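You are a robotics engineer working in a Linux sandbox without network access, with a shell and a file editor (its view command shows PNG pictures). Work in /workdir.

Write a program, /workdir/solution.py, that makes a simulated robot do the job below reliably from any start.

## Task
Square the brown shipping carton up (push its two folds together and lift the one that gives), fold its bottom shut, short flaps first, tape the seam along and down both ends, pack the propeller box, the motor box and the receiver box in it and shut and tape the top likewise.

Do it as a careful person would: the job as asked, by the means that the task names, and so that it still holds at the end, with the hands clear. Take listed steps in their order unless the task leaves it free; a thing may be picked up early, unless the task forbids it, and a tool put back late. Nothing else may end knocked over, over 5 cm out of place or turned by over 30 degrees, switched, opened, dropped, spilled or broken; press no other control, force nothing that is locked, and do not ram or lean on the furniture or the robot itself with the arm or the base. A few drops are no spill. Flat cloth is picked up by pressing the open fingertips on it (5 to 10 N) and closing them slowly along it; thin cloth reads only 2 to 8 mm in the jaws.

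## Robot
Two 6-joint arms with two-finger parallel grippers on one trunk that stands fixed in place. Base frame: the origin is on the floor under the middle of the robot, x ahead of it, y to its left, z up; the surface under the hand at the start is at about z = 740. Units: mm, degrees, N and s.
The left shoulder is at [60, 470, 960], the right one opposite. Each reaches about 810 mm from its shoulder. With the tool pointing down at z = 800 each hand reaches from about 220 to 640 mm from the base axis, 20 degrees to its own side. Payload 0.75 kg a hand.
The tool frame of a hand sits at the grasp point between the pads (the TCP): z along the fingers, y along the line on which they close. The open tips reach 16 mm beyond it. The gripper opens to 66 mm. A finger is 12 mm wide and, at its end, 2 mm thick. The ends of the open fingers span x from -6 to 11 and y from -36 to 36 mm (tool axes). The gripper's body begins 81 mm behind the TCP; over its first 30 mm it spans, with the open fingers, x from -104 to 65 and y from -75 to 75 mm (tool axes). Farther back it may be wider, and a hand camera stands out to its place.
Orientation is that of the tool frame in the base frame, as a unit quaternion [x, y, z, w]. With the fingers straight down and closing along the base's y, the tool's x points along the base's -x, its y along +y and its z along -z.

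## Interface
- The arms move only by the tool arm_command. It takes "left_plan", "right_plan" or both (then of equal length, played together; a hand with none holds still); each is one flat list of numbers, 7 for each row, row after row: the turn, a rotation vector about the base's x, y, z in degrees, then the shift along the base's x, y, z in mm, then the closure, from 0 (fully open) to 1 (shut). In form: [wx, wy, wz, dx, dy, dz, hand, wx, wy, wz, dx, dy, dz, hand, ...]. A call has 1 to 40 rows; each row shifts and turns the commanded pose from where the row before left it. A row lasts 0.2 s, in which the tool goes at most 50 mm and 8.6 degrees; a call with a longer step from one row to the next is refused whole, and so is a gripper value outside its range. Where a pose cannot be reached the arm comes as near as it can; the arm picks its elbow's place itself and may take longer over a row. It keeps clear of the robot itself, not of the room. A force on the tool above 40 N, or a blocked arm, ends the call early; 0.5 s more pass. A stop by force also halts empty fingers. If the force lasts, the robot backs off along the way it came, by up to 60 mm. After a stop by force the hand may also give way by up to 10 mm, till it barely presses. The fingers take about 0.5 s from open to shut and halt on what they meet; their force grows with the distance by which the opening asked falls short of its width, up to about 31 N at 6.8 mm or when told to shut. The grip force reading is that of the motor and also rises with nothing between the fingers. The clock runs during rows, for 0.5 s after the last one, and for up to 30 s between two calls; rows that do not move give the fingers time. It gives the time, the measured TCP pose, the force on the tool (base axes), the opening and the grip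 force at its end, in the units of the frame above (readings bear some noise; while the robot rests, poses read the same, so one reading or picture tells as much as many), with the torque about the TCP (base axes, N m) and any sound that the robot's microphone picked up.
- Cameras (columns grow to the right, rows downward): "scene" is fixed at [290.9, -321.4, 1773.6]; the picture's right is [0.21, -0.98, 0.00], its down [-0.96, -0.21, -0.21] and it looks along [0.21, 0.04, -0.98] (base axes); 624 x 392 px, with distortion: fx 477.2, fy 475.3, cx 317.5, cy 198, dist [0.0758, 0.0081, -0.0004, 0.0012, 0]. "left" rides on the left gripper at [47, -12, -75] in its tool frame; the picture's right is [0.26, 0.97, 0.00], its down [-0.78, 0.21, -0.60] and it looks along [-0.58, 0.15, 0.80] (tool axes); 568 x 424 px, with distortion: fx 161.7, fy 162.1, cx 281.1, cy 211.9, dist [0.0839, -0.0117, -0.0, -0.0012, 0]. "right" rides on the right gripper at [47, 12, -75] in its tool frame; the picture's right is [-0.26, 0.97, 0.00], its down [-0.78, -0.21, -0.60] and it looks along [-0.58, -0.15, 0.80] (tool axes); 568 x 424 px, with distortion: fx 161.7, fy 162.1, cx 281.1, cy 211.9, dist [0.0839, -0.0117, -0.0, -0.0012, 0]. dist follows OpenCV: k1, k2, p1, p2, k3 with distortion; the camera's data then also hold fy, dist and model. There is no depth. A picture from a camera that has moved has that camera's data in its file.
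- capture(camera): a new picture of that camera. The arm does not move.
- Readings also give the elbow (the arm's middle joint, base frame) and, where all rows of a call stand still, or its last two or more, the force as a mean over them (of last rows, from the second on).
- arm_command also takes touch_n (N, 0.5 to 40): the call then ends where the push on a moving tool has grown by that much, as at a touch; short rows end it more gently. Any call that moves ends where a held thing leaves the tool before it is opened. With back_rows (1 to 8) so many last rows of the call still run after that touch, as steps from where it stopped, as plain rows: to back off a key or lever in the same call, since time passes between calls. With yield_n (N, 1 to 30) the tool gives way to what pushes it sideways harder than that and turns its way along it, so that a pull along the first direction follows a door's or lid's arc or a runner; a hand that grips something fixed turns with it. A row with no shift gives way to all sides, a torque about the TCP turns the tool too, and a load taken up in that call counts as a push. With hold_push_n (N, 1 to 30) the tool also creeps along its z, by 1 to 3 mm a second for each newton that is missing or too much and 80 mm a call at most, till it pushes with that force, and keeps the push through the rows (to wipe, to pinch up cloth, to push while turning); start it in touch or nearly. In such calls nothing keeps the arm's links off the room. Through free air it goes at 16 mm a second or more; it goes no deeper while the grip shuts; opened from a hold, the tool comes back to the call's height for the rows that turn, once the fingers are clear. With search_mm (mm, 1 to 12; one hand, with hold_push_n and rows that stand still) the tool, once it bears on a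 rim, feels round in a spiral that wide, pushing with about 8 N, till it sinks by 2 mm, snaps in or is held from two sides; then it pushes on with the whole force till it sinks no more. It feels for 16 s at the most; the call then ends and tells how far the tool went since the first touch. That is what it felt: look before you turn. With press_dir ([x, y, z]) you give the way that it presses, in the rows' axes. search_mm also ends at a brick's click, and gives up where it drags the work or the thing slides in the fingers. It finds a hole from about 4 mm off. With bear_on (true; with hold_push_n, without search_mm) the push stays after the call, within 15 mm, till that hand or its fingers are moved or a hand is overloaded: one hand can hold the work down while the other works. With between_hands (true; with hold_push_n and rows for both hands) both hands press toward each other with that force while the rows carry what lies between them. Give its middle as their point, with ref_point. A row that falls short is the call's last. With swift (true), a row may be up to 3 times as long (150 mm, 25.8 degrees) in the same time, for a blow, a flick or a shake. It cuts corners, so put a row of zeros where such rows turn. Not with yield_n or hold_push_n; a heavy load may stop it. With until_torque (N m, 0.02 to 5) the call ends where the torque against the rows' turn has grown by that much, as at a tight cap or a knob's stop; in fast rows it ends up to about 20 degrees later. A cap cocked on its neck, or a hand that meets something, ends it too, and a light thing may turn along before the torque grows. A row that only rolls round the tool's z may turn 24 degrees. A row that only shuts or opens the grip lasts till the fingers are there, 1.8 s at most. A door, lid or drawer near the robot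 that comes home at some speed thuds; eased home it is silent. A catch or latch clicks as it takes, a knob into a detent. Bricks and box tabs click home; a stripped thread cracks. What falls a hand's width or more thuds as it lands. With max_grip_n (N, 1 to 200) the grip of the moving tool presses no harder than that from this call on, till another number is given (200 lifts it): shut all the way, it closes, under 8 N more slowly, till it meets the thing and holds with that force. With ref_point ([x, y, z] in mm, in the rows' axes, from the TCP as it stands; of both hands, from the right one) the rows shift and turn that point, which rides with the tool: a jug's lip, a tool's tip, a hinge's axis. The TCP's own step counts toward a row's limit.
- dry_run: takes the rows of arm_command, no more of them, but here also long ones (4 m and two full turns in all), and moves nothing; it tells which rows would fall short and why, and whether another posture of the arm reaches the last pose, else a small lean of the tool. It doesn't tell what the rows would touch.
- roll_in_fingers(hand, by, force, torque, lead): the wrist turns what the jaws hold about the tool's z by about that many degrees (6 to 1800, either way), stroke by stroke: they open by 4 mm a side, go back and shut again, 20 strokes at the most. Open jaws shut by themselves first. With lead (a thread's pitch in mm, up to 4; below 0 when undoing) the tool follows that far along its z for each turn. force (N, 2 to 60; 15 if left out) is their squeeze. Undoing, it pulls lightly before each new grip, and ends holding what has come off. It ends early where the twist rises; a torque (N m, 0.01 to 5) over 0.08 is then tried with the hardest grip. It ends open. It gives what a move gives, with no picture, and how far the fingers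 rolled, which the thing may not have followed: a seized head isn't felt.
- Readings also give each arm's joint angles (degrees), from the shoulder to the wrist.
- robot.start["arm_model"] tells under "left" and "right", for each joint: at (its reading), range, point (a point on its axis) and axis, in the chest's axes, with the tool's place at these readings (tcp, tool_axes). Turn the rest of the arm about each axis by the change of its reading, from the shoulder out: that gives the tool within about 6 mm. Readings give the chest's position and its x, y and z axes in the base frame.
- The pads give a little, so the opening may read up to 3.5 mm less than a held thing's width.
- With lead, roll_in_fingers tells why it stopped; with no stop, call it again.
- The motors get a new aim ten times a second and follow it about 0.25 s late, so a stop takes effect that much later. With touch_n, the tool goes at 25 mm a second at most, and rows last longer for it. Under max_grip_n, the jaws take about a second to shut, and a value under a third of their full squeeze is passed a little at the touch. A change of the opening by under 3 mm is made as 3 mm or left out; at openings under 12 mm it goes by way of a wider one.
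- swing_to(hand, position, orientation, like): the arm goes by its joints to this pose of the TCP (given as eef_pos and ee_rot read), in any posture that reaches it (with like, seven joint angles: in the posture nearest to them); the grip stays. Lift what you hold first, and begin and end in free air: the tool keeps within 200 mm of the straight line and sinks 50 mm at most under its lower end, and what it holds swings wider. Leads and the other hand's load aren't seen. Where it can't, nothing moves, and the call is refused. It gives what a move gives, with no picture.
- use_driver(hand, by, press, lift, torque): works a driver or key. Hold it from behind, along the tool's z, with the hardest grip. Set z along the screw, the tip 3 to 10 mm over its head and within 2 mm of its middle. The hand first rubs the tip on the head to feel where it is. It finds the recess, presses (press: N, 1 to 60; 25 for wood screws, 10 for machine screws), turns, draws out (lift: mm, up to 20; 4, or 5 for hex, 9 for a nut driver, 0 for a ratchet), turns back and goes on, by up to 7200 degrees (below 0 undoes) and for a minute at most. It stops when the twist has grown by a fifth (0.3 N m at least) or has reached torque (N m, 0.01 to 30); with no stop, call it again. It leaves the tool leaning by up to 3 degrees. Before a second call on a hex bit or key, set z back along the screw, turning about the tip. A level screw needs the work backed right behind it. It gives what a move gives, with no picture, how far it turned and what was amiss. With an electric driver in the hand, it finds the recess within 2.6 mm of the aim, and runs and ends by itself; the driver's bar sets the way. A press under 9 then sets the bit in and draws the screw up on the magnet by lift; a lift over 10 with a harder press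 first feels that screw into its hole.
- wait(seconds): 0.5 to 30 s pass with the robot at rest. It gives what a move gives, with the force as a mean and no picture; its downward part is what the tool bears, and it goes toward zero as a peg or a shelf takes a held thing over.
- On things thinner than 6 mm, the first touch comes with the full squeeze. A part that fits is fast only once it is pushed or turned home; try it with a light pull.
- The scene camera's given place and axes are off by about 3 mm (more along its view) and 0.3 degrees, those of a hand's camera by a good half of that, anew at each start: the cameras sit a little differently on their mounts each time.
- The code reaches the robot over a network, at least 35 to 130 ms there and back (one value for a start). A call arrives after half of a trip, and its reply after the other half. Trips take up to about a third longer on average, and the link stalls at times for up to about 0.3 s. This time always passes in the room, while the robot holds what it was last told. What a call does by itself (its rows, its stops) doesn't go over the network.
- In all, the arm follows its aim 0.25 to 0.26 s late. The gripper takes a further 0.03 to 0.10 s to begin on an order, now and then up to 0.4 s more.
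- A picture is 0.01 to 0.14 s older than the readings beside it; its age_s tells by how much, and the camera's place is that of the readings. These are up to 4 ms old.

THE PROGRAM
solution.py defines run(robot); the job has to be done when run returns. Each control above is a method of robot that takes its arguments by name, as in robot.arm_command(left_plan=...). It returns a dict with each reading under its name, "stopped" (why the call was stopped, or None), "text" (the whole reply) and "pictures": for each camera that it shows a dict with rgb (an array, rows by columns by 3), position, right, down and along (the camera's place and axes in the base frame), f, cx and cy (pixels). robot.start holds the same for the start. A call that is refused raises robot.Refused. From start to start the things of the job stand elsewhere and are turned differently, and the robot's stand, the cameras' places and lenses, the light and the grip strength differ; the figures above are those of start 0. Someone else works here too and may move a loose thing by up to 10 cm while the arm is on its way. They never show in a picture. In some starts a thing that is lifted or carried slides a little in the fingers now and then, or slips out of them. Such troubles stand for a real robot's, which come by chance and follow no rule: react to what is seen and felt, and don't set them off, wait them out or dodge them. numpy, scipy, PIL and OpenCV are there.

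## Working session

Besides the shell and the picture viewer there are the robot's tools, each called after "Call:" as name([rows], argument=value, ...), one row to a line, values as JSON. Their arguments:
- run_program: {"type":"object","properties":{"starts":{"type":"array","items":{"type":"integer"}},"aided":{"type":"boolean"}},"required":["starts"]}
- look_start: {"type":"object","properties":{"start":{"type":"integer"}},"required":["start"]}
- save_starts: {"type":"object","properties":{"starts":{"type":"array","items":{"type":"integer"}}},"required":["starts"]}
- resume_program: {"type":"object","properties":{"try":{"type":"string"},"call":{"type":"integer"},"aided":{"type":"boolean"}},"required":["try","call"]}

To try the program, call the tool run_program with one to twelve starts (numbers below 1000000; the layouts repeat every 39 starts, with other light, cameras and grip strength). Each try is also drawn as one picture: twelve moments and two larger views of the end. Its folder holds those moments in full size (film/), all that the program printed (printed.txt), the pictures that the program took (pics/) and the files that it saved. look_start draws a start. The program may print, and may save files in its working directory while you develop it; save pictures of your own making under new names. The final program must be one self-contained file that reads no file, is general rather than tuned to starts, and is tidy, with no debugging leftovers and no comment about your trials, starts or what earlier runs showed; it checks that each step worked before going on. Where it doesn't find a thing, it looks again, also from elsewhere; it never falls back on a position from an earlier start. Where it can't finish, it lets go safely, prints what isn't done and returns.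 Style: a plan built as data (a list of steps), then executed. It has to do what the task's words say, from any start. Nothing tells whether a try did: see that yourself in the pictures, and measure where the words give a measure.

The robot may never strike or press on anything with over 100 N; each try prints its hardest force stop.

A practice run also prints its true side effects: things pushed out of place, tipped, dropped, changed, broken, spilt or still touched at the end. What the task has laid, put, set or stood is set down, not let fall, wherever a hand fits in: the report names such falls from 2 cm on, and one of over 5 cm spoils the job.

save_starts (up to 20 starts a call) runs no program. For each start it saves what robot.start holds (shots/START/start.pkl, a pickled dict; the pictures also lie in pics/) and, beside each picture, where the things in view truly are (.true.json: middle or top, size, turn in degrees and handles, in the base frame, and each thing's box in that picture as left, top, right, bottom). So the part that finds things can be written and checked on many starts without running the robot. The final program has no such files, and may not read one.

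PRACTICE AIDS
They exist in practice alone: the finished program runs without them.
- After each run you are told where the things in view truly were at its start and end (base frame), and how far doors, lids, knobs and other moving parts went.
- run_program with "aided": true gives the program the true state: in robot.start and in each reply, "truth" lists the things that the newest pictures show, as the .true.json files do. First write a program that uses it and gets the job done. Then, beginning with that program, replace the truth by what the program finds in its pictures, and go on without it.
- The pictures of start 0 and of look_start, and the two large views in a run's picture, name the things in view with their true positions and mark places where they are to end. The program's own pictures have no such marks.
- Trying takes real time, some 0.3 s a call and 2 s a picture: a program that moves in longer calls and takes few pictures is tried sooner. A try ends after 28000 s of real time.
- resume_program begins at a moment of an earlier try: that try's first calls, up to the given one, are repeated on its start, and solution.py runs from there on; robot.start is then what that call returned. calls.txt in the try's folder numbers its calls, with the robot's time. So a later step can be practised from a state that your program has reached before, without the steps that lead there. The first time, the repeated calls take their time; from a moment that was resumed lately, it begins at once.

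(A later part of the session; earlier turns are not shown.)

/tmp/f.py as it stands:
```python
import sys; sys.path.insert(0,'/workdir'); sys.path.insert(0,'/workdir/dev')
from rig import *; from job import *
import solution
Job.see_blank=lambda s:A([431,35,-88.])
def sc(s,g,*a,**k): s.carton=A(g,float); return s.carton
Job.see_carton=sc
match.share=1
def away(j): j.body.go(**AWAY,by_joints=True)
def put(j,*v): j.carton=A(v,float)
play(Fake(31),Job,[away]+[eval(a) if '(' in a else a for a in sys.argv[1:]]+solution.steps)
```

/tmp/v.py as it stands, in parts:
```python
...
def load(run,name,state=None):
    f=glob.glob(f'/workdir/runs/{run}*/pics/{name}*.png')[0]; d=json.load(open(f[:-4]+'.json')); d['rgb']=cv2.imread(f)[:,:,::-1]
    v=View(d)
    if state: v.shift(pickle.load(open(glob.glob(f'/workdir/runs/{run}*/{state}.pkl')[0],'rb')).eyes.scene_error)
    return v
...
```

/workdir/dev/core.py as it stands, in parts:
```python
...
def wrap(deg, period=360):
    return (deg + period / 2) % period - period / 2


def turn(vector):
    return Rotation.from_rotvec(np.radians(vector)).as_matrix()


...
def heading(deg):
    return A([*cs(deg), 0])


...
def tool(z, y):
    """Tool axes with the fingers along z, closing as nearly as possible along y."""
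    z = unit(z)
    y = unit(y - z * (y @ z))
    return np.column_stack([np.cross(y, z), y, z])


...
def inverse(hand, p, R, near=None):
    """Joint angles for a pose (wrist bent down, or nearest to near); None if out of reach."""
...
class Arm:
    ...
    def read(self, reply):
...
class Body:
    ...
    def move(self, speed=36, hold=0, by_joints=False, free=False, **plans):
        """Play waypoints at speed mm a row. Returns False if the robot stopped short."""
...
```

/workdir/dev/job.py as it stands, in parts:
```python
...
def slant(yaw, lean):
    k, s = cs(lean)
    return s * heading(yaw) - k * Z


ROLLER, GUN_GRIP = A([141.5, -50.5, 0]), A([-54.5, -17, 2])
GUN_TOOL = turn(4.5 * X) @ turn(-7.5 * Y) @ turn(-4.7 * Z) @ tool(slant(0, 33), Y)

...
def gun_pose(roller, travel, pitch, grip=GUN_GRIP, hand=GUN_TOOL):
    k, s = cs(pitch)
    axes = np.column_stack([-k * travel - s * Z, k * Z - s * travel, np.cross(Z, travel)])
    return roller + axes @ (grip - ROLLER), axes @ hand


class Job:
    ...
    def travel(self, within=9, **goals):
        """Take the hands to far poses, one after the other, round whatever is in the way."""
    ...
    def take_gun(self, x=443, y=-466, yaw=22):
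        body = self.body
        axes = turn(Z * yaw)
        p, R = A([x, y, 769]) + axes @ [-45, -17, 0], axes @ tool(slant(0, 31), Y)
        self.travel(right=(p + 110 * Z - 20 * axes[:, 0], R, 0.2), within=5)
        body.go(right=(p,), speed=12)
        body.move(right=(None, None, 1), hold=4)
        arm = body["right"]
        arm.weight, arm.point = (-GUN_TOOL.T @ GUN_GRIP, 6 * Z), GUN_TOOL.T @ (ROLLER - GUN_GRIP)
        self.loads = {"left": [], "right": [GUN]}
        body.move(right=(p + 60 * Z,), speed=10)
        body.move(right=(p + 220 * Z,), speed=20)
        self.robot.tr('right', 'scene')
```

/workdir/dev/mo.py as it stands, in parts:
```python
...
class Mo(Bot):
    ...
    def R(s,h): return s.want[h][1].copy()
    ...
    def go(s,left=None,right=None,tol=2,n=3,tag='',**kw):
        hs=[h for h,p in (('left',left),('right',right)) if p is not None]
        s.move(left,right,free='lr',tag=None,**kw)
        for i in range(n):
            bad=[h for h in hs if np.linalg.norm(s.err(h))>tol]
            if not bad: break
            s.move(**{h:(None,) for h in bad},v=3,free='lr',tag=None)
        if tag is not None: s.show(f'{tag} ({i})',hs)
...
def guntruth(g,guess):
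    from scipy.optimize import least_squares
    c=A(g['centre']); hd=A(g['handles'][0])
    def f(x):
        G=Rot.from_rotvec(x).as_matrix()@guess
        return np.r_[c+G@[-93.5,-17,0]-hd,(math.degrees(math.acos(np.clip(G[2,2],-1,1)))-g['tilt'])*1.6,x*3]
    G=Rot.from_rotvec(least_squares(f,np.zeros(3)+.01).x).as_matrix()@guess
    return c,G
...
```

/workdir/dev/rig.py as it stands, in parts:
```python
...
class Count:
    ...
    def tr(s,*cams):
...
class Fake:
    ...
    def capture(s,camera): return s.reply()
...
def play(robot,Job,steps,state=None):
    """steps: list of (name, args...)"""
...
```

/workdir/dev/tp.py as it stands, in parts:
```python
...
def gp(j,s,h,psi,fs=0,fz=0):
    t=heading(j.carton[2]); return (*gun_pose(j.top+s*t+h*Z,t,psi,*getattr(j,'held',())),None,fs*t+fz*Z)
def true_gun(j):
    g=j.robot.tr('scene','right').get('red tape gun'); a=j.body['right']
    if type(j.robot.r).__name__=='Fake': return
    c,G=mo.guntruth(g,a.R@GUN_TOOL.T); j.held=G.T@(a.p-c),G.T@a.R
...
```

View /workdir/v/a.png

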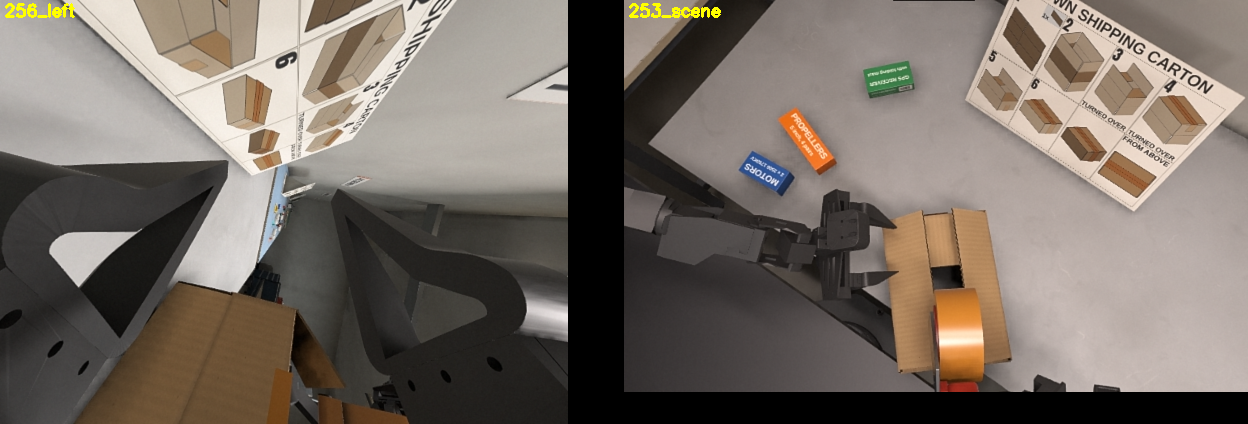

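```bash
cd /workdir; cat > /tmp/k7.py <<'E'
import sys; sys.path.insert(0,'/workdir/dev')
from job import *
np.set_printoptions(precision=0,suppress=True,linewidth=170)
held=(A([-57,-14,0.]),turn([-6,1,3])@GUN_TOOL)
path=[(-150,-52,82),(-130,-52,82),(-130,-30,78),(-130,-12,68),(-128,16,55),(-60,8,55),(0,8,55),(70,8,50),(148,8,42),(132,-20,36),(130,-52,35),(140,-52,55)]
for top in (931,848):
 print('top',top,'   y:',*range(-260,101,40))
 for az in (-135,-145,-155,-165,-175,175,165,155,145):
  out=[]
  for cx in (340,380,420):
    row=[]
    for cy in range(-260,101,40):
      t=heading(az); Q=[inverse('right',*gun_pose(A([cx,cy,top+h])+s*t,t,psi,*held)) for s,h,psi in path]
      if any(q is None for q in Q): row.append('  .'); continue
      Q=A(Q); w=min(Q[:,2].min()-45,(163-Q[:,2].max())*2,Q[:,4].min()-15,150-abs(Q[:,3]).max(),125-Q[:,4].max())
      row.append('%3d'%max(w,-19))
    out.append(''.join(row))
  print('%5d'%az,' | '.join(out))
E
python3 /tmp/k7.py
```

```text
top 931    y: -260 -220 -180 -140 -100 -60 -20 20 60 100
 -135  -8-19  .  .  .  .  .  .  .  . |   .  .  .  .  .  .  .  .  .  . |   .  .  .  .  .  .  .  .  .  .
 -145 -13 -9-19  .  .  .  .  .  .  . |   .  .  .  .  .  .  .  .  .  . |   .  .  .  .  .  .  .  .  .  .
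 -155 -19-19 -2-11  .  .  .  .  .  . |  -7-17  .  .  .  .  .  .  .  . |   .  .  .  .  .  .  .  .  .  .
 -165 -19  0  1  6 -3-19  .  .  .  . | -19 -2 -5-19  .  .  .  .  .  . | -19  .  .  .  .  .  .  .  .  .
 -175   5  9 15 11  8  4 -9  .  .  . |   0  4 10  4 -4-19  .  .  .  . |  -1 -4-11  .  .  .  .  .  .  .
  175  19 21 15 12 11 11 11  0-19  . |  11 15 13 12 11  5 -6  .  .  . |   7  8  5  2 -5-19  .  .  .  .
  165  19 16 12 11 11 12 14 16  5-11 |  19 14 12 11 10 11 13  2-14  . |  14 13 11 10 11  6 -4  .  .  .
  155  16 14 13 12 13 15 18  9-17  . |  14 12 11 12 12 14 17 12-10  . |  13 11 10 11 13 15 14  4-10  .
  145  15 14 16 16 16 15 -5  .  .  . |  14 12 13 15 17 17 -1  .  .  . |  11 12 12 13 16 19  0  .  .  .
top 848    y: -260 -220 -180 -140 -100 -60 -20 20 60 100
 -135   8  3 -9  .  .  .  .  .  .  . | -11  .  .  .  .  .  .  .  .  . |   .  .  .  .  .  .  .  .  .  .
 -145   3 -9  .  .  .  .  .  .  .  . |   0 -8  .  .  .  .  .  .  .  . |   .  .  .  .  .  .  .  .  .  .
 -155 -16  .  .  .  .  .  .  .  .  . | -12  .  .  .  .  .  .  .  .  . | -14  .  .  .  .  .  .  .  .  .
 -165   .  .  .-14 -9-11-18  .  .  . |   .  .  .-17 -6  .  .  .  .  . |   .  .  .  .  .  .  .  .  .  .
 -175   .-12 -2 -5 -6 -5 -4 -3  .  . |   .  .-10-12 -9-10-11  .  .  . |   .  .-11 -6 -9  .  .  .  .  .
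  175   0  6  0 -4 -5 -4 -3 -1  1-18 |  -9 -1 -2 -1 -4 -5 -4 -1-19  . | -15-11 -8 -8 -6 -4 -9  .  .  .
  165   2  0 -4 -5 -3 -2  0  2  5  8 |   4 -2 -4 -4 -5 -3  0  2  6-10 |  -2  0 -4 -5 -4 -3  0  2-15  .
  155  -1 -1 -3 -3  0  2  3  5  4  . |  -1 -4 -4 -3 -2  0  3  7  7  . |  -3 -4 -5 -4 -1  0  3  7  9-19
  145  -1 -1  2  0  0  2  2-15  .  . |  -1 -3 -1  1  1  2  5 -9  .  . |  -4 -3 -3  0  3  4  6 -7  .  .
```

```bash
cd /workdir; cat > /tmp/k8.py <<'E'
import sys; sys.path.insert(0,'/workdir/dev')
from job import *
np.set_printoptions(precision=0,suppress=True,linewidth=170)
held=(A([-57,-14,0.]),turn([-6,1,3])@GUN_TOOL)
path=[(-150,-52,82),(-130,-30,78),(-130,-12,68),(-128,16,55),(-60,8,55),(0,8,55),(70,8,50),(148,8,42),(132,-20,36),(130,-52,35),(140,-52,55)]
C=eval(sys.argv[1]); print(C)
for s,h,psi in path:
  print('%-16s'%str((s,h,psi)),' | '.join(' '.join('%4d'%v for v in (lambda q:[0]*6 if q is None else q)(inverse('right',*gun_pose(A([cx,cy,top+h])+s*heading(az),heading(az),psi,*held)))) for top,cx,cy,az in C))
E
python3 /tmp/k8.py "[(848,370,-30,148),(848,370,30,158),(848,350,60,165),(931,370,30,158)]"
```

```text
[(848, 370, -30, 148), (848, 370, 30, 158), (848, 350, 60, 165), (931, 370, 30, 158)]
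(-150, -52, 82)    33   16   94   39   25  122 |   37   29   73   36   34  123 |   41   35   62   35   40  123 |   37   27   60   27   47  135
(-130, -30, 78)    38   12   96   24   22  136 |   42   24   77   27   31  130 |   45   30   68   29   36  127 |   42   23   63   20   45  140
(-130, -12, 68)    46    9   99   -9   19  165 |   48   19   83    8   24  144 |   51   24   76   15   27  135 |   48   18   69    5   39  147
(-128, 16, 55)     57    7  100  -50   24 -159 |   57   16   88  -32   21  176 |   59   19   83  -19   20  162 |   57   14   75  -19   35  163
(-60, 8, 55)       67    8  100  -59   32 -146 |   66   15   91  -47   25 -163 |   68   17   88  -39   22 -174 |   66   13   78  -32   37  178
(0, 8, 55)         75   11   97  -60   39 -141 |   74   16   90  -53   31 -153 |   76   16   89  -49   27 -161 |   74   13   77  -39   42 -171
(70, 8, 50)        87   19   88  -64   52 -136 |   86   20   85  -63   43 -143 |   88   19   87  -62   38 -146 |   86   18   73  -51   51 -160
(148, 8, 42)       98   33   70  -66   67 -139 |   99   31   73  -67   58 -142 |  101   29   77  -69   53 -141 |   99   29   61  -60   64 -156
(132, -20, 36)     99   38   72  -72   68 -135 |  100   36   75  -74   59 -136 |  102   33   80  -77   54 -135 |  100   31   67  -68   63 -150
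(130, -52, 35)     99   41   74  -74   67 -131 |  100   39   77  -78   58 -132 |  102   36   82  -81   54 -130 |  100   33   71  -71   62 -145
(140, -52, 55)     92   26   86  -65   51 -126 |   92   26   85  -65   43 -131 |   93   25   88  -66   38 -133 |   92   22   75  -54   50 -148
```

```bash
cd /workdir; python3 - <<'E'
import pickle
st=pickle.load(open('/workdir/shots/31/start.pkl','rb')); m=st['arm_model']['right']
print([ (j.get('name'),j['range']) for j in (m['joints'] if 'joints' in m else m.values()) if isinstance(j,dict) and 'range' in j])
E
cat > /tmp/k7.py <<'E'
import sys; sys.path.insert(0,'/workdir/dev')
from job import *
np.set_printoptions(precision=0,suppress=True,linewidth=170)
held=(A([-57,-14,0.]),turn([-6,1,3])@GUN_TOOL)
path=[(-150,-52,82),(-130,-52,82),(-130,-30,78),(-130,-12,68),(-128,16,55),(-60,8,55),(0,8,55),(70,8,50),(148,8,42),(132,-20,36),(130,-52,35),(140,-52,55)]
def worth(top,cx,cy,az,path=path):
    t=heading(az); Q=[inverse('right',*gun_pose(A([cx,cy,top+h])+s*t,t,psi,*held)) for s,h,psi in path]
    if any(q is None for q in Q): return None
    Q=A(Q); W=[]
    for fl in (0,1):
        if fl: Q=wrap(Q+[0,0,0,180,0,180])
        U=np.degrees(np.unwrap(np.radians(Q),axis=0))
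        W.append(min(Q[:,2].min()-45,(163-Q[:,2].max())*2,Q[:,4].min()-15,170-abs(U[:,[3,5]]).max(),(125,103)[fl]-Q[:,4].max()))
    return max(W),np.argmax(W)
if __name__=='__main__':
 for top in (931,848):
  print('top',top,'   y:',*range(-300,21,40))
  for az in (-135,-145,-155,-165,-175,175,145,135,125,115,105):
   out=[]
   for cx in (340,380,420):
    row=[]
    for cy in range(-300,21,40):
      w=worth(top,cx,cy,az); row.append('   .' if w is None or w[0]<-19 else '%3d%s'%(w[0],' f'[w[1]]))
    out.append(''.join(row))
   print('%5d'%az,' | '.join(out))
E
python3 /tmp/k7.py
```

```text
[]
top 931    y: -300 -260 -220 -180 -140 -100 -60 -20 20
 -135 -10  -8    .   .   .   .   .   .   . |    .   .   .   .   .   .   .   .   . |    .   .   .   .   .   .   .   .   .
 -145 -13 -13  -9    .   .   .   .   .   . | -15    .   .   .   .   .   .   .   . |    .   .   .   .   .   .   .   .   .
 -155    .   .   . -2 -11f   .   .   .   . | -11  -7 -17f   .   .   .   .   .   . |    .   .   .   .   .   .   .   .   .
 -165    .   .   .   .   .   .   .   .   . |    .   . -2  -5    .   .   .   .   . | -16    .   .   .   .   .   .   .   .
 -175    .   .   .   .   .   .   .   .   . |    .   .   .   .   .   .   .   .   . | -13  -1 -18    .   .   .   .   .   .
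  175    .   .   .   .   .   .   .   .   . |    .   .   .   .   .   .   .   .   . |    .   .   .   .   .   .   .   .   .
  145    .   .   .   .   .   .   .   .   . |    .   .   .   .   .   .   .   .   . |    .   .   .   .   .   .   .   .   .
  135    .   .   .   .   .   .   .   .   . |    .   .   .   .   .   .   .   .   . |    .   .   .   .   .   .   .   .   .
  125    .   .   .   .   .   .   .   .   . |    .   .   .   .   .   .   .   .   . |    .   .   .   .   .   .   .   .   .
  115    .   .   .-14f   .   .   .   .   . |    .   .   .   .   .   .   .   .   . |    .   .   .   .   .   .   .   .   .
  105    .   .   .   .   .   .   .   .   . |    .   .   .   .   .   .   .   .   . |    .   .   .   .   .   .   .   .   .
top 848    y: -300 -260 -220 -180 -140 -100 -60 -20 20
 -135   6   8   3  -9    .   .   .   .   . |  -1 -11    .   .   .   .   .   .   . |    .   .   .   .   .   .   .   .   .
 -145   4   3  -9    .   .   .   .   .   . |   6   0  -8    .   .   .   .   .   . |    .   .   .   .   .   .   .   .   .
 -155  -3 -16    .   .   .   .   .   .   . |   0 -12    .   .   .   .   .   .   . |  -7 -14    .   .   .   .   .   .   .
 -165 -17    .   .   .   .   .   .   .   . |    .   .   .   .   .   .   .   .   . | -17    .   .   .   .   .   .   .   .
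 -175    .   .   .   .   .   .   .   .   . |    .   .   .   .   .   .   .   .   . |    .   .   .   .   .   .   .   .   .
  175    .   .   .   .   .   .   .   .   . |    .   .   .   .   .   .   .   .   . |    .   .   .   .   .   .   .   .   .
  145    .   .   .   .   .   .   .   .   . |    .   .   .   .   .   .   .   .   . |    .   .   .   .   .   .   .   .   .
  135    .   .   .   .   .   .   .   .   . |    .   .   .   .   .   .   .   .   . |    .   .   .   .   .   .   .   .   .
  125    .   .   .   .   .-15f   .   .   . |    .   .   .   .   .   .   .   .   . |    .   .   .   .   .   .   .   .   .
  115    .   .   . -2f   .   .   .   .   . |    .   .   .   .   .   .   .   .   . |    .   .   .   .   .   .   .   .   .
  105    .   .  0f   .   .   .   .   .   . |    .   . -1f   .   .   .   .   .   . |    .   . -6    .   .   .   .   .   .
```

```bash
cd /workdir; python3 - <<'E'
import pickle
st=pickle.load(open('/workdir/shots/31/start.pkl','rb')); m=st['arm_model']['right']
print(str(m)[:700])
E
cat > /tmp/k9.py <<'E'
import sys; sys.path.insert(0,'/tmp')
import k7; from k7 import *
for lam in eval(sys.argv[1]):
 k7.held=(A([-55,-16,0.]),tool(slant(0,lam),-Y))
 for top in (931,848):
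  print('lam',lam,'top',top,'   y:',*range(-220,61,40))
  for az in (-165,-175,175,165,155,145,135):
   out=[]
   for cx in (340,380,420):
    row=[]
    for cy in range(-220,61,40):
      w=worth(top,cx,cy,az); row.append('   .' if w is None or w[0]<-9 else '%3d%s'%(w[0],' f'[w[1]]))
    out.append(''.join(row))
   print('%5d'%az,' | '.join(out))
E
python3 /tmp/k9.py "[58,45]"
```

```text
{'at': [60.76, 17.66, 0.0, 64.05, 0.2, 99.34, 60.51], 'range': [[-175.0, 175.0], [-104.0, 70.0], [0.0, 0.0], [2.0, 178.0], [-175.0, 175.0], [-105.0, 126.0], [-175.0, 175.0]], 'point': [[60.0, -470.0, -48.0], [60.0, -470.0, 0.0], [60.0, -470.0, 0.0], [132.2, -341.1, 267.8], [228.9, -168.4, 296.6], [277.2, -82.0, 311.0], [275.9, -83.5, 206.3]], 'axis': [[0.0, 0.0, 1.0], [-0.8726, 0.4885, 0.0], [0.0, 0.0, 0.0], [-0.8726, 0.4885, 0.0], [0.4834, 0.8635, 0.1441], [-0.8728, 0.488, 0.0035], [-0.012, -0.0144, -0.9998]], 'slides': [False, False, False, False, False, False, False], 'tcp': [274.9, -84.9, 111.3], 'tool_axes': [[-0.9999, -0.0041, 0.0113], [-0.0042, 0.9999, -0.0143], [-0.0112, -0.0144, -0.
lam 58 top 931    y: -220 -180 -140 -100 -60 -20 20 60
 -165  14   7  -2    .   .   .   .   . |  -3    .   .   .   .   .   .   . |    .   .   .   .   .   .   .   .
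 -175  22  17  10   0    .   .   .   . |   8   1    .   .   .   .   .   . |    .   .   .   .   .   .   .   .
  175  29  26  20  13   3    .   .   . |  18  13   6  -3    .   .   .   . |   1  -5    .   .   .   .   .   .
  165  30  30  29  23  16   5    .   . |  27  23  18  11   1    .   .   . |  13   9   2  -8    .   .   .   .
  155  33  35  36  27  12  -8    .   . |  31  32  27  22  14  -3    .   . |  23  20  15   8  -1    .   .   .
  145  30  30  18   0    .   .   .   . |  35  34  21   4    .   .   .   . |  32  29  22   6    .   .   .   .
  135  24  11    .   .   .   .   .   . |  27  12    .   .   .   .   .   . |  28  13  -8    .   .   .   .   .
lam 58 top 848    y: -220 -180 -140 -100 -60 -20 20 60
 -165    . -2   7   6  -7    .   .   . |    .   .  0    .   .   .   .   . |    .   .   .   .   .   .   .   .
 -175  11  12  11  11   8  -6    .   . |   2  12  11   2    .   .   .   . |  -4   2  -8    .   .   .   .   .
  175  13  13  13  15  17  10  -4    . |  12  11  12  14   6  -8    .   . |  12  11   7  -1    .   .   .   .
  165  13  15  17  19  22  22  12  -3  |  13  13  15  18  19   9  -4    . |  12  13  15  13   3    .   .   .
  155  18  21  23  24  26  10    .   . |  16  18  21  24  28  13    .   . |  14  17  20  23  17   8  -5    .
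  145  22  23  25  16  -3    .   .   . |  22  23  25  19   0    .   .   . |  20  23  26  20   2    .   .   .
  135  23  22   7    .   .   .   .   . |  24  24  10    .   .   .   .   . |  24  26  10    .   .   .   .   .
lam 45 top 931    y: -220 -180 -140 -100 -60 -20 20 60
 -165   1   5   7  -2    .   .   .   . |  -1  -3    .   .   .   .   .   . |    .   .   .   .   .   .   .   .
 -175  14  21  18  13   3    .   .   . |   8  11   4  -5    .   .   .   . |  -2    .   .   .   .   .   .   .
  175  21  17  15  14  15   8  -4    . |  21  17  15  12   3    .   .   . |  12   8   1  -7    .   .   .   .
  165  17  16  16  16  17  20  13   0  |  16  15  15  16  17   9  -2    . |  16  15  14  10   2    .   .   .
  155  17  17  18  20  23  17  -1    . |  16  16  17  19  21  20   2    . |  15  16  16  18  17   9  -1    .
  145  21  22  22  22   5    .   .   . |  18  20  22  23   9    .   .   . |  16  18  20  23  10    .   .   .
  135  23  22  14  -7    .   .   .   . |  22  22  16  -3    .   .   .   . |  22  22  17  -2    .   .   .   .
lam 45 top 848    y: -220 -180 -140 -100 -60 -20 20 60
 -165    .   .   . -8  -7    .   .   . |    .   .   .   .   .   .   .   . |    .   .   .   .   .   .   .   .
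 -175  -5   4   2   0  -1  -1  -5    . |    . -3  -3  -3  -2    .   .   . |    . -8    .   .   .   .   .   .
  175   4   1  -1  -1   0   1   4   0  |   5   0  -1  -1   0   1  -3    . |  -1  -1   0  -1   0    .   .   .
  165   0   0   0   0   3   6   9  13  |   0  -1   0   1   2   5   9   2  |   0   0  -1   0   2   5  -2    .
  155   0   1   4   6   8  10  13    . |   0   0   2   5   8  11  15  -3  |  -1   0   1   4   7  11  15  -1 
  145   7   5   6   8   8   0    .   . |   3   6   6   8  10   3    .   . |   1   4   7   9  11   5    .   .
  135   7   7   5   4    .   .   .   . |   5   7   7   6    .   .   .   . |   6   6   9   9    .   .   .   .
```

```bash
cd /workdir; python3 - <<'E'
s=open('dev/job.py').read()
s=s.replace('''A([-54.5, -17, 2])
GUN_TOOL = turn(4.5 * X) @ turn(-7.5 * Y) @ turn(-4.7 * Z) @ tool(slant(0, 33), Y)''','''A([-52, -17, 0.0])
GUN_TOOL = tool(slant(0, 58), -Y)''')
s=s.replace("axes @ tool(slant(0, 31), Y)","axes @ tool(slant(0, 25), -Y)")
s=s.replace('''        body.move(right=(p + 60 * Z,), speed=10)
        body.move(right=(p + 220 * Z,), speed=20)
''','''        body.move(right=(p + 20 * Z, axes @ tool(slant(0, 30), -Y)), speed=8); self.robot.tr()
        body.move(right=(p + 70 * Z + 20 * axes[:, 0], axes @ tool(slant(0, 42), -Y)), speed=10); self.robot.tr()
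        body.move(right=(p + 200 * Z + 60 * axes[:, 0], axes @ GUN_TOOL), speed=20)
''')
open('dev/job.py','w').write(s)
E
cat > solution.py <<'E'
import sys; sys.path.insert(0,'/workdir/dev')
from tp import *
def approach(j):
    j.travel(right=gp(j,-150,40,55)); true_gun(j)
def approach2(j):
    j.travel(right=gp(j,-158,-52,82),within=4); true_gun(j)
steps=[('slide',(375,-95,-200)),'fold_long','take_gun',approach,approach2]
def run(robot):
    play(robot,Job,steps,'048_start31/131.pkl')
E
python3 /tmp/f.py "(put,353,33,-128,88,-1,100,-24,100)" 2>&1 | cut -c1-150 | grep -v '^\[' | sed -n '/== slide/,$p' | grep -v route
```

```text
== slide (375, -95, -200)
   fan 20
        hh 380 plat 215 tab 277 thing 999 r[ 38  37  46  27  82 -10] q6>81
        hh 367 plat 214 tab 240 thing 999 r[ 39  35  56  28  74 -12] q6>74
        hh 367 plat 214 tab 254 thing 999 r[ 39  35  56  28  74 -12] q6>74
        hh 377 plat 159 tab 254 thing 999 r[ 50 -11 120 -16  42  83] q6>39
        hh 465 plat 150 tab 245 thing 999 r[ 50 -11 120 -16  42  83] q6>43
        hh 472 plat 168 tab 263 thing 999 r[ 48 -15 118 -14  49  79] q6>46
        hh 505 plat 191 tab 286 thing 999 r[ 24 -36 126  -4  81  25] q6>54
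== fold_long
        hh 384 plat 165 tab 187 thing 999 l[-38  32  78 -46  63  92] q6>63
        hh 286 plat 103 tab 187 thing 999 r[ 14 -17 144  70  44 -16] q6>43
        hh 228 plat 103 tab 187 thing 999 l[-41  35  74 -45  62  88] q6>62 r[ 19 -14 142  72  39 -14] q6>39
        hh 214 plat 107 tab 187 thing 999 l[-42  35  73 -45  62  87] q6>62 r[ 22 -15 138  64  38  -4] q6>38
        hh 132 plat 118 tab 188 thing 999 l[-44  35  73 -45  62  87] q6>62 r[ 37  -4 118  28  41  40] q6>37
        hh 112 plat 127 tab 183 thing 999 l[-42  35  73 -45  62  87] q6>62 r[ 42   8 108  12  48  56] q6>42
        hh 129 plat 125 tab 180 thing 999 l[-40  30  67 -42  72  80] q6>62 r[ 42   8 109  12  48  56] q6>49
        hh 55 plat 124 tab 179 thing 999 l[-47  35  61 -44  69  76] q6>68 r[ 43   8 108  12  48  56] q6>48
        hh 31 plat 125 tab 181 thing 999 l[-48  39  60 -47  65  77] q6>64 r[ 43   8 108  12  48  56] q6>48
        hh 16 plat 125 tab 180 thing 999 l[-50  44  61 -52  59  82] q6>59 r[ 42   8 109  12  48  56] q6>48
        hh 17 plat 128 tab 171 thing 999 l[-50  45  61 -51  59  82] q6>59 r[ 42   7 108  12  48  56] q6>48
        hh 39 plat 132 tab 171 thing 999 r[ 39  -4 105  11  62  55] q6>51
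        hh 106 plat 132 tab 171 thing 999 r[ 24 -36 126  -4  81  25] q6>65
== take_gun
        hh 253 plat 91 tab 144 thing 999 r[-15  -4 137  30  30 119] q6>30
        hh 320 plat 76 tab 34 thing 999 r[-13  19 137  78  14  70] q6>14
        hh 322 plat 83 tab 34 thing 999 r[-13  19 137  78  14  70] q6>14
        hh 322 plat 80 tab 44 thing 999 r[-15  15 139  90  18  58] q6>16
        hh 320 plat 81 tab 65 thing 999 r[-16   8 141 102  25  47] q6>19
        hh 321 plat 92 tab 120 thing 999 r[-16  -7 135  92  32  66] q6>27
== approach
        hh 96 plat 132 tab 171 thing 999 r[ 49   4  79 -20  54 -26] q6>32
        hh 87 plat 132 tab 171 thing 999 r[ 49   4  79 -19  54 -26] q6>54
== approach2
        hh 109 plat 132 tab 171 thing 999 r[ 29  23  62  17  67 -46] q6>51
```

```bash
cd /workdir; python3 - <<'E'
s=open('dev/job.py').read()
s=s.replace("axes @ tool(slant(0, 25), -Y)","axes @ tool(slant(0, 12), -Y)")
s=s.replace("(p + 20 * Z, axes @ tool(slant(0, 30), -Y))","(p + 30 * Z, axes @ tool(slant(0, 14), -Y))")
s=s.replace("(p + 70 * Z + 20 * axes[:, 0], axes @ tool(slant(0, 42), -Y))","(p + 90 * Z + 25 * axes[:, 0], axes @ tool(slant(0, 24), -Y))")
s=s.replace("(p + 200 * Z + 60 * axes[:, 0], axes @ GUN_TOOL)","(p + 230 * Z + 60 * axes[:, 0], axes @ tool(slant(0, 42), -Y))")
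open('dev/job.py','w').write(s)
E
python3 /tmp/f.py "(put,353,33,-128,88,-1,100,-24,100)" 2>&1 | cut -c1-150 | grep -v '^\[' | sed -n '/== take_gun/,$p' | grep -v route
```

```text
== take_gun
        hh 255 plat 120 tab 148 thing 999 r[-10   0 128  10  42 141] q6>42
        hh 313 plat 98 tab 38 thing 999 r[ -8  20 129  17  21 135] q6>21
        hh 314 plat 105 tab 38 thing 999 r[ -8  20 129  17  21 135] q6>21
        hh 312 plat 104 tab 50 thing 999 r[ -9  14 130  18  25 134] q6>22
        hh 310 plat 105 tab 80 thing 999 r[-10   5 129  28  27 126] q6>25
        hh 314 plat 119 tab 147 thing 999 r[-11 -10 122  39  36 121] q6>28
== approach
        hh 96 plat 132 tab 171 thing 999 r[ 49   4  79 -20  54 -26] q6>37
        hh 87 plat 132 tab 171 thing 999 r[ 49   4  79 -19  54 -26] q6>54
== approach2
        hh 109 plat 132 tab 171 thing 999 r[ 29  23  62  17  67 -46] q6>51
```

Call:
resume_program(try="048_start31", call=131, aided=true)

```text
start 31: the program ran to its end; ended at 255 s after 47 calls; force stops 0; side effects: spares carton back bottom is still touched; spares carton front bottom is still touched; picture: runs/059_start31/film.png
truly, at the start (base frame, mm): brown shipping carton middle [416.0, -46.0, 742.0], turned -87.0 degrees; propeller box middle [431.0, 207.0, 757.0], turned -108.0 degrees; brown shipping carton inside top [371.0, -48.0, 828.0], turned -87.0 degrees; motor box middle [327.0, 258.0, 760.0], turned 94.0 degrees; receiver box middle [642.0, 177.0, 755.0], turned 137.0 degrees; brown shipping carton left bottom flap middle [324.0, -15.0, 749.0], turned to 0.0 degrees (shut 90.0, open 0.0); brown shipping carton front bottom flap middle [322.0, -50.0, 742.0], turned to 0.0 degrees (shut 90.0, open 0.0); brown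 shipping carton left wall middle [414.0, -11.0, 749.0], turned to 2.0 degrees (shut 90.0, open 0.0); brown shipping carton back bottom flap middle [330.0, -220.0, 752.0], turned to 0.0 degrees (shut 90.0, open 0.0); brown shipping carton left top flap middle [504.0, -6.0, 749.0], turned to 0.0 degrees (shut 90.0, open 0.0); brown shipping carton back wall middle [424.0, -215.0, 752.0], turned to 178.0 degrees (shut 90.0, open 0.0); brown shipping carton front top flap middle [510.0, -41.0, 742.0], turned to 0.0 degrees (shut 90.0, open 0.0); brown shipping carton back top flap middle [518.0, -211.0, 752.0], turned to 0.0 degrees (shut 90.0, open 0.0)
truly, at the end (base frame, mm): brown shipping carton middle [400.0, -22.0, 876.0], turned 160.0 degrees; propeller box middle [430.0, 234.0, 757.0], turned -109.0 degrees; brown shipping carton inside top [370.0, -103.0, 921.0], turned 160.0 degrees; motor box middle [327.0, 258.0, 760.0], turned 94.0 degrees; receiver box middle [642.0, 177.0, 755.0], turned 137.0 degrees; brown shipping carton back bottom flap middle [348.0, -142.0, 929.0], turned to 87.5 degrees (shut 90.0, open 0.0); brown shipping carton front bottom flap middle [385.0, -62.0, 931.0], turned to 84.4 degrees (shut 90.0, open 0.0); brown shipping carton right bottom flap middle [292.0, -76.0, 919.0], turned to 95.1 degrees (shut 90.0, open 0.0); brown shipping carton left bottom flap middle [441.0, -128.0, 921.0], turned to 93.6 degrees (shut 90.0, open 0.0); brown shipping carton back wall middle [333.0, -182.0, 876.0], turned to 92.3 degrees (shut 90.0, open 0.0); brown shipping carton right wall middle [252.0, -59.0, 876.0], turned to 87.7 degrees (shut 90.0, open 0.0); brown shipping carton left wall middle [481.0, -144.0, 876.0], turned to 87.7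 degrees (shut 90.0, open 0.0); brown shipping carton back top flap middle [333.0, -182.0, 783.0], turned to 0.2 degrees (shut 90.0, open 0.0); red tape gun middle [446.0, -466.0, 769.0], turned 22.0 degrees
truly, parts that move: brown shipping carton left bottom flap turns from 90 (shut) to 0 (open) degrees: 0 at the start, 0 to 103.1 on the way, 93.6 at the end; brown shipping carton front bottom flap turns from 90 (shut) to 0 (open) degrees: 0 at the start, -1.4 to 88.8 on the way, 84.4 at the end; brown shipping carton left wall turns from 90 (shut) to 0 (open) degrees: 2 at the start, 2 to 87.7 on the way, 87.7 at the end; brown shipping carton back bottom flap turns from 90 (shut) to 0 (open) degrees: 0 at the start, -27.7 to 90.4 on the way, 87.5 at the end; brown shipping carton left top flap turns from 90 (shut) to 0 (open) degrees: 0 at the start, -1 to 0 on the way, -1 at the end; brown shipping carton back wall turns from 90 (shut) to 0 (open) degrees: 178 at the start, 92.3 to 178 on the way, 92.3 at the end; brown shipping carton front top flap turns from 90 (shut) to 0 (open) degrees: 0 at the start, 0 to 1.9 on the way, 0.3 at the end; brown shipping carton back top flap turns from 90 (shut) to 0 (open) degrees: 0 at the start, -0.9 to 0.9 on the way, 0.2 at the end
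```

```bash
cd /workdir; W=150 dev/L grep -v -e route -e '^\[1[345]'
```

```text
/workdir/runs/059_start31
== slide (375, -95, -200)
   fan 20
    truth [401.0, -18.0, 877.0] 160.0 87 BBF=-28 LBF=98 RBF=98 BW=92 LW=88 RW=88
   carton [ 369.5  -99.9 -200.3   87.8   -2.1   90.1  -26.9   86.2] 0.77
    truth [400.0, -21.0, 876.0] 160.0 90 BBF=-27 LBF=96 RBF=96 BW=92 LW=88 RW=88
   saved 142
== fold_long
    truth [399.0, -23.0, 876.0] 160.0 90 BBF=40 LBF=96 RBF=95 BW=92 LW=88 RW=88
    truth [400.0, -20.0, 876.0] 160.0 90 BBF=90 LBF=94 RBF=95 fTF=2 BW=92 LW=88 RW=88
    truth [400.0, -20.0, 876.0] 160.0 90 BBF=90 fBF=25 LBF=94 RBF=95 fTF=2 BW=92 LW=88 RW=88
    truth [400.0, -21.0, 876.0] 160.0 90 BBF=90 fBF=55 LBF=94 RBF=95 BW=92 LW=88 RW=88
    truth [400.0, -22.0, 876.0] 160.0 90 BBF=90 fBF=89 LBF=94 RBF=95 BW=92 LW=88 RW=88
[160 225s]  R p[336 -199 1012] e[0 2 -3] r[0 1 0] F[0 1 -7] w66
[161 227s]  R p[251 -398 1042] e[1 2 2] r[0 0 1] F[5 2 3] w66
    truth [400.0, -22.0, 876.0] 160.0 90 BBF=90 fBF=89 LBF=94 RBF=95 BW=92 LW=88 RW=88
   saved 163
== take_gun
[164 233s]  R p[389 -505 878] e[0 2 -1] r[0 0 0] F[1 0 4] w53
[165 235s]  R p[409 -498 769] e[1 1 0] r[0 0 0] F[-6 0 4] w53
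[166 237s]  R p[409 -498 769] e[2 1 0] r[0 0 0] F[2 -1 2] w22
[167 238s]  R p[409 -497 802] e[2 1 3] r[0 0 0] F[8 -1 -8] w21
    truth [399.0, -23.0, 876.0] 160.0 90 BBF=90 fBF=89 LBF=94 RBF=95 BW=92 LW=88 RW=88
[169 241s] stopped in row 5 (right hand): the held thing left the tool; R p[427 -492 844] e[0 0 0] r[0 0 0] F[-3 1 -1] w0
    truth [399.0, -23.0, 876.0] 160.0 90 BBF=90 fBF=88 LBF=94 RBF=95 BW=92 LW=88 RW=88
[171 243s]  R p[467 -477 1011] e[4 -1 12] r[0 -2 0] F[1 1 -6] w0
    truth [399.0, -23.0, 876.0] 160.0 90 BBF=90 fBF=88 LBF=94 RBF=95 BW=92 LW=88 RW=88
   saved 173
== approach
[174 252s]  R p[437 -125 1162] e[5 -3 14] r[0 -1 0] F[-4 -6 -4] w0
[175 253s]  R p[433 -121 1158] e[1 2 9] r[0 -1 0] F[10 10 5] w0
[176 255s]  R p[433 -121 1158] e[1 2 10] r[1 -1 0] F[7 8 4] w0
    truth [400.0, -22.0, 876.0] 160.0 90 BBF=88 fBF=84 LBF=94 RBF=95 BW=92 LW=88 RW=88
   saved 178
== approach2
ce(st[0],str) else st[0](job,*st[1:])
                                                                   ~~~~~^^^^^^^^^^^^^
  File "solution.py", line 6, in approach2
    j.travel(right=gp(j,-158,-52,82),within=4); true_gun(j)
    ~~~~~~~~^^^^^^^^^^^^^^^^^^^^^^^^^^^^^^^^^^
  File "/workdir/dev/job.py", line 139, in travel
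                                      ~~~~~~~~~~~~~~~~^^^^^^^^^^^^
  File "/workdir/dev/core.py", line 159, in solve
    raise Trouble(f"the {self.hand} hand cannot reach {p.round()}")
core.Trouble: the right hand cannot reach [ 729. -647.  955.]
```

```bash
cd /workdir; ls runs/059_start31/film | tr '\n' ' '; grep -n "left the tool" -B1 -A1 runs/059_start31/calls.txt | head; python3 - <<'E'
import cv2,numpy as np,glob,json
fs=sorted(glob.glob('/workdir/runs/059_start31/pics/*scene.png'))[-5:-1]
cv2.imwrite('/workdir/v/a.png',np.hstack([cv2.resize(cv2.imread(f)[200:392,420:560],None,fx=2.4,fy=2.4,interpolation=cv2.INTER_CUBIC) for f in fs]))
for f in fs:
    try:
        d=json.load(open(f[:-4]+'.true.json')); d=d['things'] if isinstance(d,dict) else d; print([t for t in d if 'gun' in t['name']])
    except Exception as e: print(e)
E
```

```text
00_182s.png 01_193s.png 02_193s.png 03_198s.png 04_209s.png 05_214s.png 06_218s.png 07_222s.png 08_227s.png 09_241s.png 10_243s.png 11_255s.png [Errno 2] No such file or directory: '/workdir/runs/059_start31/pics/201_scene.true.json'
[Errno 2] No such file or directory: '/workdir/runs/059_start31/pics/207_scene.true.json'
[Errno 2] No such file or directory: '/workdir/runs/059_start31/pics/209_scene.true.json'
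[Errno 2] No such file or directory: '/workdir/runs/059_start31/pics/212_scene.true.json'
```

View /workdir/v/a.png

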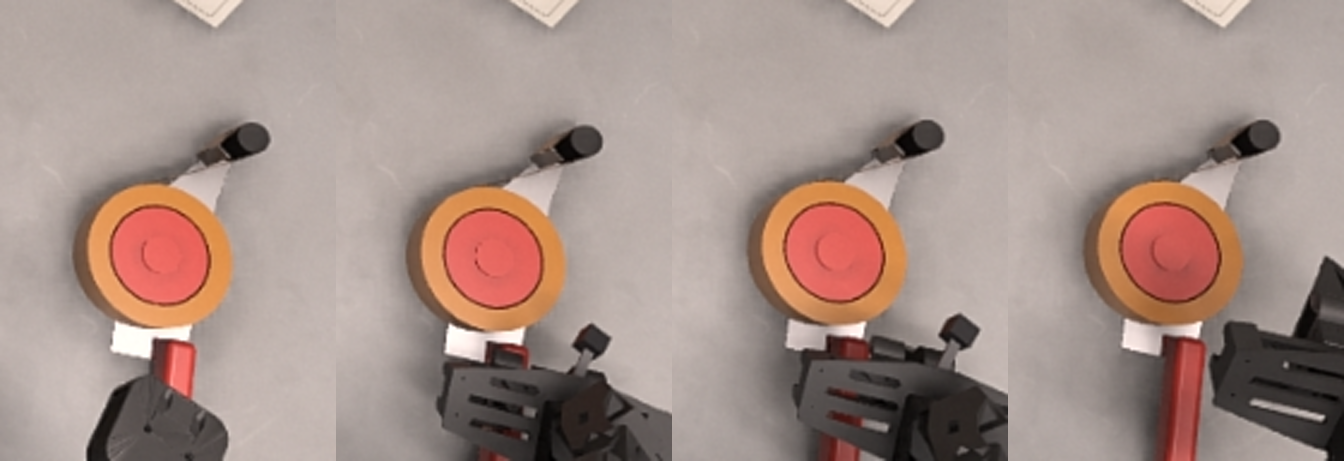

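```bash
cd /workdir; cat >> dev/tp.py <<'E'
def gt(j,*cams):
    T=j.robot.truth; j.robot.truth={}
    for c in cams or ('right',): j.robot.capture(camera=c)
    g=j.robot.truth.get('red tape gun'); a=j.body['right']
    if not g or type(j.robot.r).__name__=='Fake': return
    c=A(g['centre']); hd=A(g['handles'][0]); 
    c,G=mo.guntruth(g,turn(Z*g['yaw'])); z=G.T@a.R[:,2]
    print('    gun',c,g['yaw'],'tilt',g.get('tilt'),'nose %.0f'%math.degrees(G[2,0]),'tcp',(G.T@(a.p-c)).round(),'lam %.0f'%math.degrees(math.atan2(z[0],-z[2])),'yax',(G.T@a.R[:,1]*57).round())
E
cat > solution.py <<'E'
import sys; sys.path.insert(0,'/workdir/dev')
from tp import *
def pick(j,lam,x,z,way,X0=443,Y0=-466,yaw=22):
    body=j.body; axes=turn(Z*yaw); p=A([X0,Y0,z])+axes@[x,-17,0]; Rl=lambda l:axes@tool(slant(0,l),-Y)
    j.travel(right=(p+90*Z-20*axes[:,0],Rl(lam),0.2),within=5)
    body.go(right=(p,),speed=12); body.move(right=(None,None,1),hold=4); gt(j)
    body['right'].weight=(-GUN_TOOL.T@GUN_GRIP,6*Z)
    for dx,dz,l in way:
        ok=body.move(right=(p+dz*Z+dx*axes[:,0],Rl(l)),speed=6); gt(j)
        if not ok: break
steps=[(pick,35,-42,762,[(0,10,35),(0,20,35),(2,35,35),(5,50,35),(10,70,37),(20,100,42),(40,150,50),(60,200,56)])]
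def run(robot):
    play(robot,Job,steps,'059_start31/163.pkl')
E
python3 /tmp/f.py "(put,375,-95,-200,88,-1,100,-24,100)" fold_long 2>&1 | cut -c1-150 | grep -v '^\[' | sed -n '/== pick/,$p' | grep -v route
```

```text
== pick 35 -42 762 [(0, 10, 35), (0, 20, 35), (2, 35, 35), (5, 50, 35), (10, 70, 37), (20, 100, 42), (40, 150, 50), (60, 200, 56)]
        hh 238 plat 67 tab 114 thing 999 r[-19   1 144  71  23  75] q6>23
        hh 327 plat 60 tab 24 thing 999 r[-16  23 141 120  24  25] q6>21
        hh 328 plat 74 tab 24 thing 999 r[-16  23 141 120  24  25] q6>24
        hh 326 plat 78 tab 33 thing 999 r[-16  20 141 116  24  29] q6>23
        hh 325 plat 78 tab 43 thing 999 r[-16  18 141 112  23  35] q6>22
        hh 323 plat 78 tab 53 thing 999 r[-16  14 141 103  21  44] q6>21
        hh 321 plat 80 tab 69 thing 999 r[-15  11 140  94  21  54] q6>20
        hh 320 plat 83 tab 84 thing 999 r[-15   8 140  90  22  59] q6>21
        hh 320 plat 86 tab 103 thing 999 r[-16   4 140  90  25  60] q6>22
        hh 322 plat 92 tab 133 thing 999 r[-16  -2 138  92  28  62] q6>25
        hh 329 plat 108 tab 165 thing 999 r[-15  -6 135  90  30  69] q6>29
```

Call:
resume_program(try="059_start31", call=163, aided=true)

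```text
start 31: the program ran to its end; ended at 251 s after 20 calls; force stops 0; side effects: spares carton back bottom is still touched; spares carton front bottom is still touched; spares gun is still touched; picture: runs/060_start31/film.png
truly, at the start (base frame, mm): brown shipping carton middle [416.0, -46.0, 742.0], turned -87.0 degrees; propeller box middle [431.0, 207.0, 757.0], turned -108.0 degrees; brown shipping carton inside top [371.0, -48.0, 828.0], turned -87.0 degrees; motor box middle [327.0, 258.0, 760.0], turned 94.0 degrees; receiver box middle [642.0, 177.0, 755.0], turned 137.0 degrees; brown shipping carton left bottom flap middle [324.0, -15.0, 749.0], turned to 0.0 degrees (shut 90.0, open 0.0); brown shipping carton front bottom flap middle [322.0, -50.0, 742.0], turned to 0.0 degrees (shut 90.0, open 0.0); brown shipping carton left wall middle [414.0, -11.0, 749.0], turned to 2.0 degrees (shut 90.0, open 0.0); brown shipping carton back bottom flap middle [330.0, -220.0, 752.0], turned to 0.0 degrees (shut 90.0, open 0.0); brown shipping carton left top flap middle [504.0, -6.0, 749.0], turned to 0.0 degrees (shut 90.0, open 0.0); brown shipping carton back wall middle [424.0, -215.0, 752.0], turned to 178.0 degrees (shut 90.0, open 0.0); brown shipping carton front top flap middle [510.0, -41.0, 742.0], turned to 0.0 degrees (shut 90.0, open 0.0); brown shipping carton back top flap middle [518.0, -211.0, 752.0], turned to 0.0 degrees (shut 90.0, open 0.0)
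truly, at the end (base frame, mm): brown shipping carton middle [399.0, -23.0, 876.0], turned 160.0 degrees; propeller box middle [430.0, 234.0, 757.0], turned -109.0 degrees; brown shipping carton inside top [369.0, -104.0, 921.0], turned 160.0 degrees; motor box middle [327.0, 258.0, 760.0], turned 94.0 degrees; receiver box middle [642.0, 177.0, 755.0], turned 137.0 degrees; brown shipping carton front bottom flap middle [384.0, -63.0, 928.0], turned to 88.8 degrees (shut 90.0, open 0.0); brown shipping carton back bottom flap middle [348.0, -143.0, 927.0], turned to 90.4 degrees (shut 90.0, open 0.0); brown shipping carton right bottom flap middle [292.0, -77.0, 919.0], turned to 95.2 degrees (shut 90.0, open 0.0); red tape gun middle [498.0, -443.0, 976.0], turned 22.0 degrees; brown shipping carton left bottom flap middle [440.0, -129.0, 920.0], turned to 93.6 degrees (shut 90.0, open 0.0); brown shipping carton back wall middle [333.0, -183.0, 876.0], turned to 92.3 degrees (shut 90.0, open 0.0); brown shipping carton right wall middle [252.0, -60.0, 876.0], turned to 87.7 degrees (shut 90.0, open 0.0); brown shipping carton left wall middle [480.0, -145.0, 876.0], turned to 87.7 degrees (shut 90.0, open 0.0); brown shipping carton back top flap middle [333.0, -182.0, 783.0], turned to 0.9 degrees (shut 90.0, open 0.0); brown shipping carton left top flap middle [481.0, -146.0, 787.0], turned to -1.0 degrees (shut 90.0, open 0.0); leaflet middle [783.0, -198.0, 873.0], turned -93.0 degrees
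truly, parts that move: brown shipping carton left bottom flap turns from 90 (shut) to 0 (open) degrees: 0 at the start, 0 to 103.1 on the way, 93.6 at the end; brown shipping carton front bottom flap turns from 90 (shut) to 0 (open) degrees: 0 at the start, -1.4 to 88.8 on the way, 88.8 at the end; brown shipping carton left wall turns from 90 (shut) to 0 (open) degrees: 2 at the start, 2 to 87.7 on the way, 87.7 at the end; brown shipping carton back bottom flap turns from 90 (shut) to 0 (open) degrees: 0 at the start, -27.7 to 90.4 on the way, 90.4 at the end; brown shipping carton left top flap turns from 90 (shut) to 0 (open) degrees: 0 at the start, -1 to 0 on the way, -1 at the end; brown shipping carton back wall turns from 90 (shut) to 0 (open) degrees: 178 at the start, 92.3 to 178 on the way, 92.3 at the end; brown shipping carton front top flap turns from 90 (shut) to 0 (open) degrees: 0 at the start, 0 to 1.9 on the way, 0 at the end; brown shipping carton back top flap turns from 90 (shut) to 0 (open) degrees: 0 at the start, -0.9 to 0.9 on the way, 0.9 at the end
```

```bash
cd /workdir; W=150 dev/L grep -v -e route
```

```text
/workdir/runs/060_start31
== pick 35 -42 762 [(0, 10, 35), (0, 20, 35), (2, 35, 35), (5, 50, 35), (10, 70, 37), (20, 100, 42), (40, 150, 50), (60, 200, 56)]
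[164 233s]  R p[392 -503 850] e[0 2 -2] r[0 0 0] F[2 -1 3] w53
[165 236s]  R p[412 -499 763] e[2 -1 1] r[0 0 0] F[-5 1 3] w53
[166 237s]  R p[412 -498 763] e[2 -1 1] r[0 0 0] F[5 -1 4] w22
    gun [ 443. -466.  769.] 21.0 tilt 0 nose -0 tcp [-40. -19.  -6.] lam 35 yax [ -0. -57.   0.]
[168 238s]  R p[412 -498 774] e[2 0 2] r[0 0 0] F[6 -2 -11] w22
    gun [ 444. -465.  778.] 22.0 tilt 4 nose -4 tcp [-41. -19.  -7.] lam 39 yax [  0. -57.  -0.]
[170 240s]  R p[410 -496 781] e[-1 2 -1] r[0 0 1] F[7 -2 -13] w22
    gun [ 441. -463.  784.] 22.0 tilt 6 nose -6 tcp [-41. -18.  -7.] lam 41 yax [  0. -57.  -1.]
[172 241s]  R p[413 -498 797] e[1 -1 0] r[0 0 0] F[0 -1 -10] w22
    gun [ 446. -465.  796.] 21.0 tilt 11 nose -11 tcp [-42. -18.  -7.] lam 46 yax [  0. -57.  -0.]
[174 242s]  R p[416 -497 812] e[1 -1 0] r[0 0 0] F[0 -1 -10] w22
    gun [ 449. -464.  808.] 21.0 tilt 15 nose -15 tcp [-43. -19.  -7.] lam 50 yax [  0. -57.   1.]
[176 244s]  R p[420 -493 832] e[0 1 0] r[0 0 0] F[0 0 -10] w22
    gun [ 453. -460.  829.] 22.0 tilt 13 nose -13 tcp [-42. -18.  -7.] lam 50 yax [  0. -57.   0.]
[178 245s]  R p[431 -490 863] e[2 0 1] r[0 0 0] F[2 0 -9] w22
    gun [ 465. -457.  866.] 21.0 tilt 7 nose -7 tcp [-43. -19.  -8.] lam 49 yax [  0. -57.   1.]
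[180 248s]  R p[448 -484 914] e[1 -1 2] r[0 0 0] F[2 -1 -10] w22
    gun [ 481. -451.  923.] 21.0 tilt 1 nose 0 tcp [-42. -19.  -9.] lam 50 yax [  0. -57.   1.]
[182 250s]  R p[467 -475 962] e[1 0 0] r[0 0 0] F[3 -1 -11] w22
    gun [ 498. -443.  976.] 22.0 tilt 7 nose 5 tcp [-42. -19.  -9.] lam 51 yax [  0. -57.   4.]
   saved 183
```

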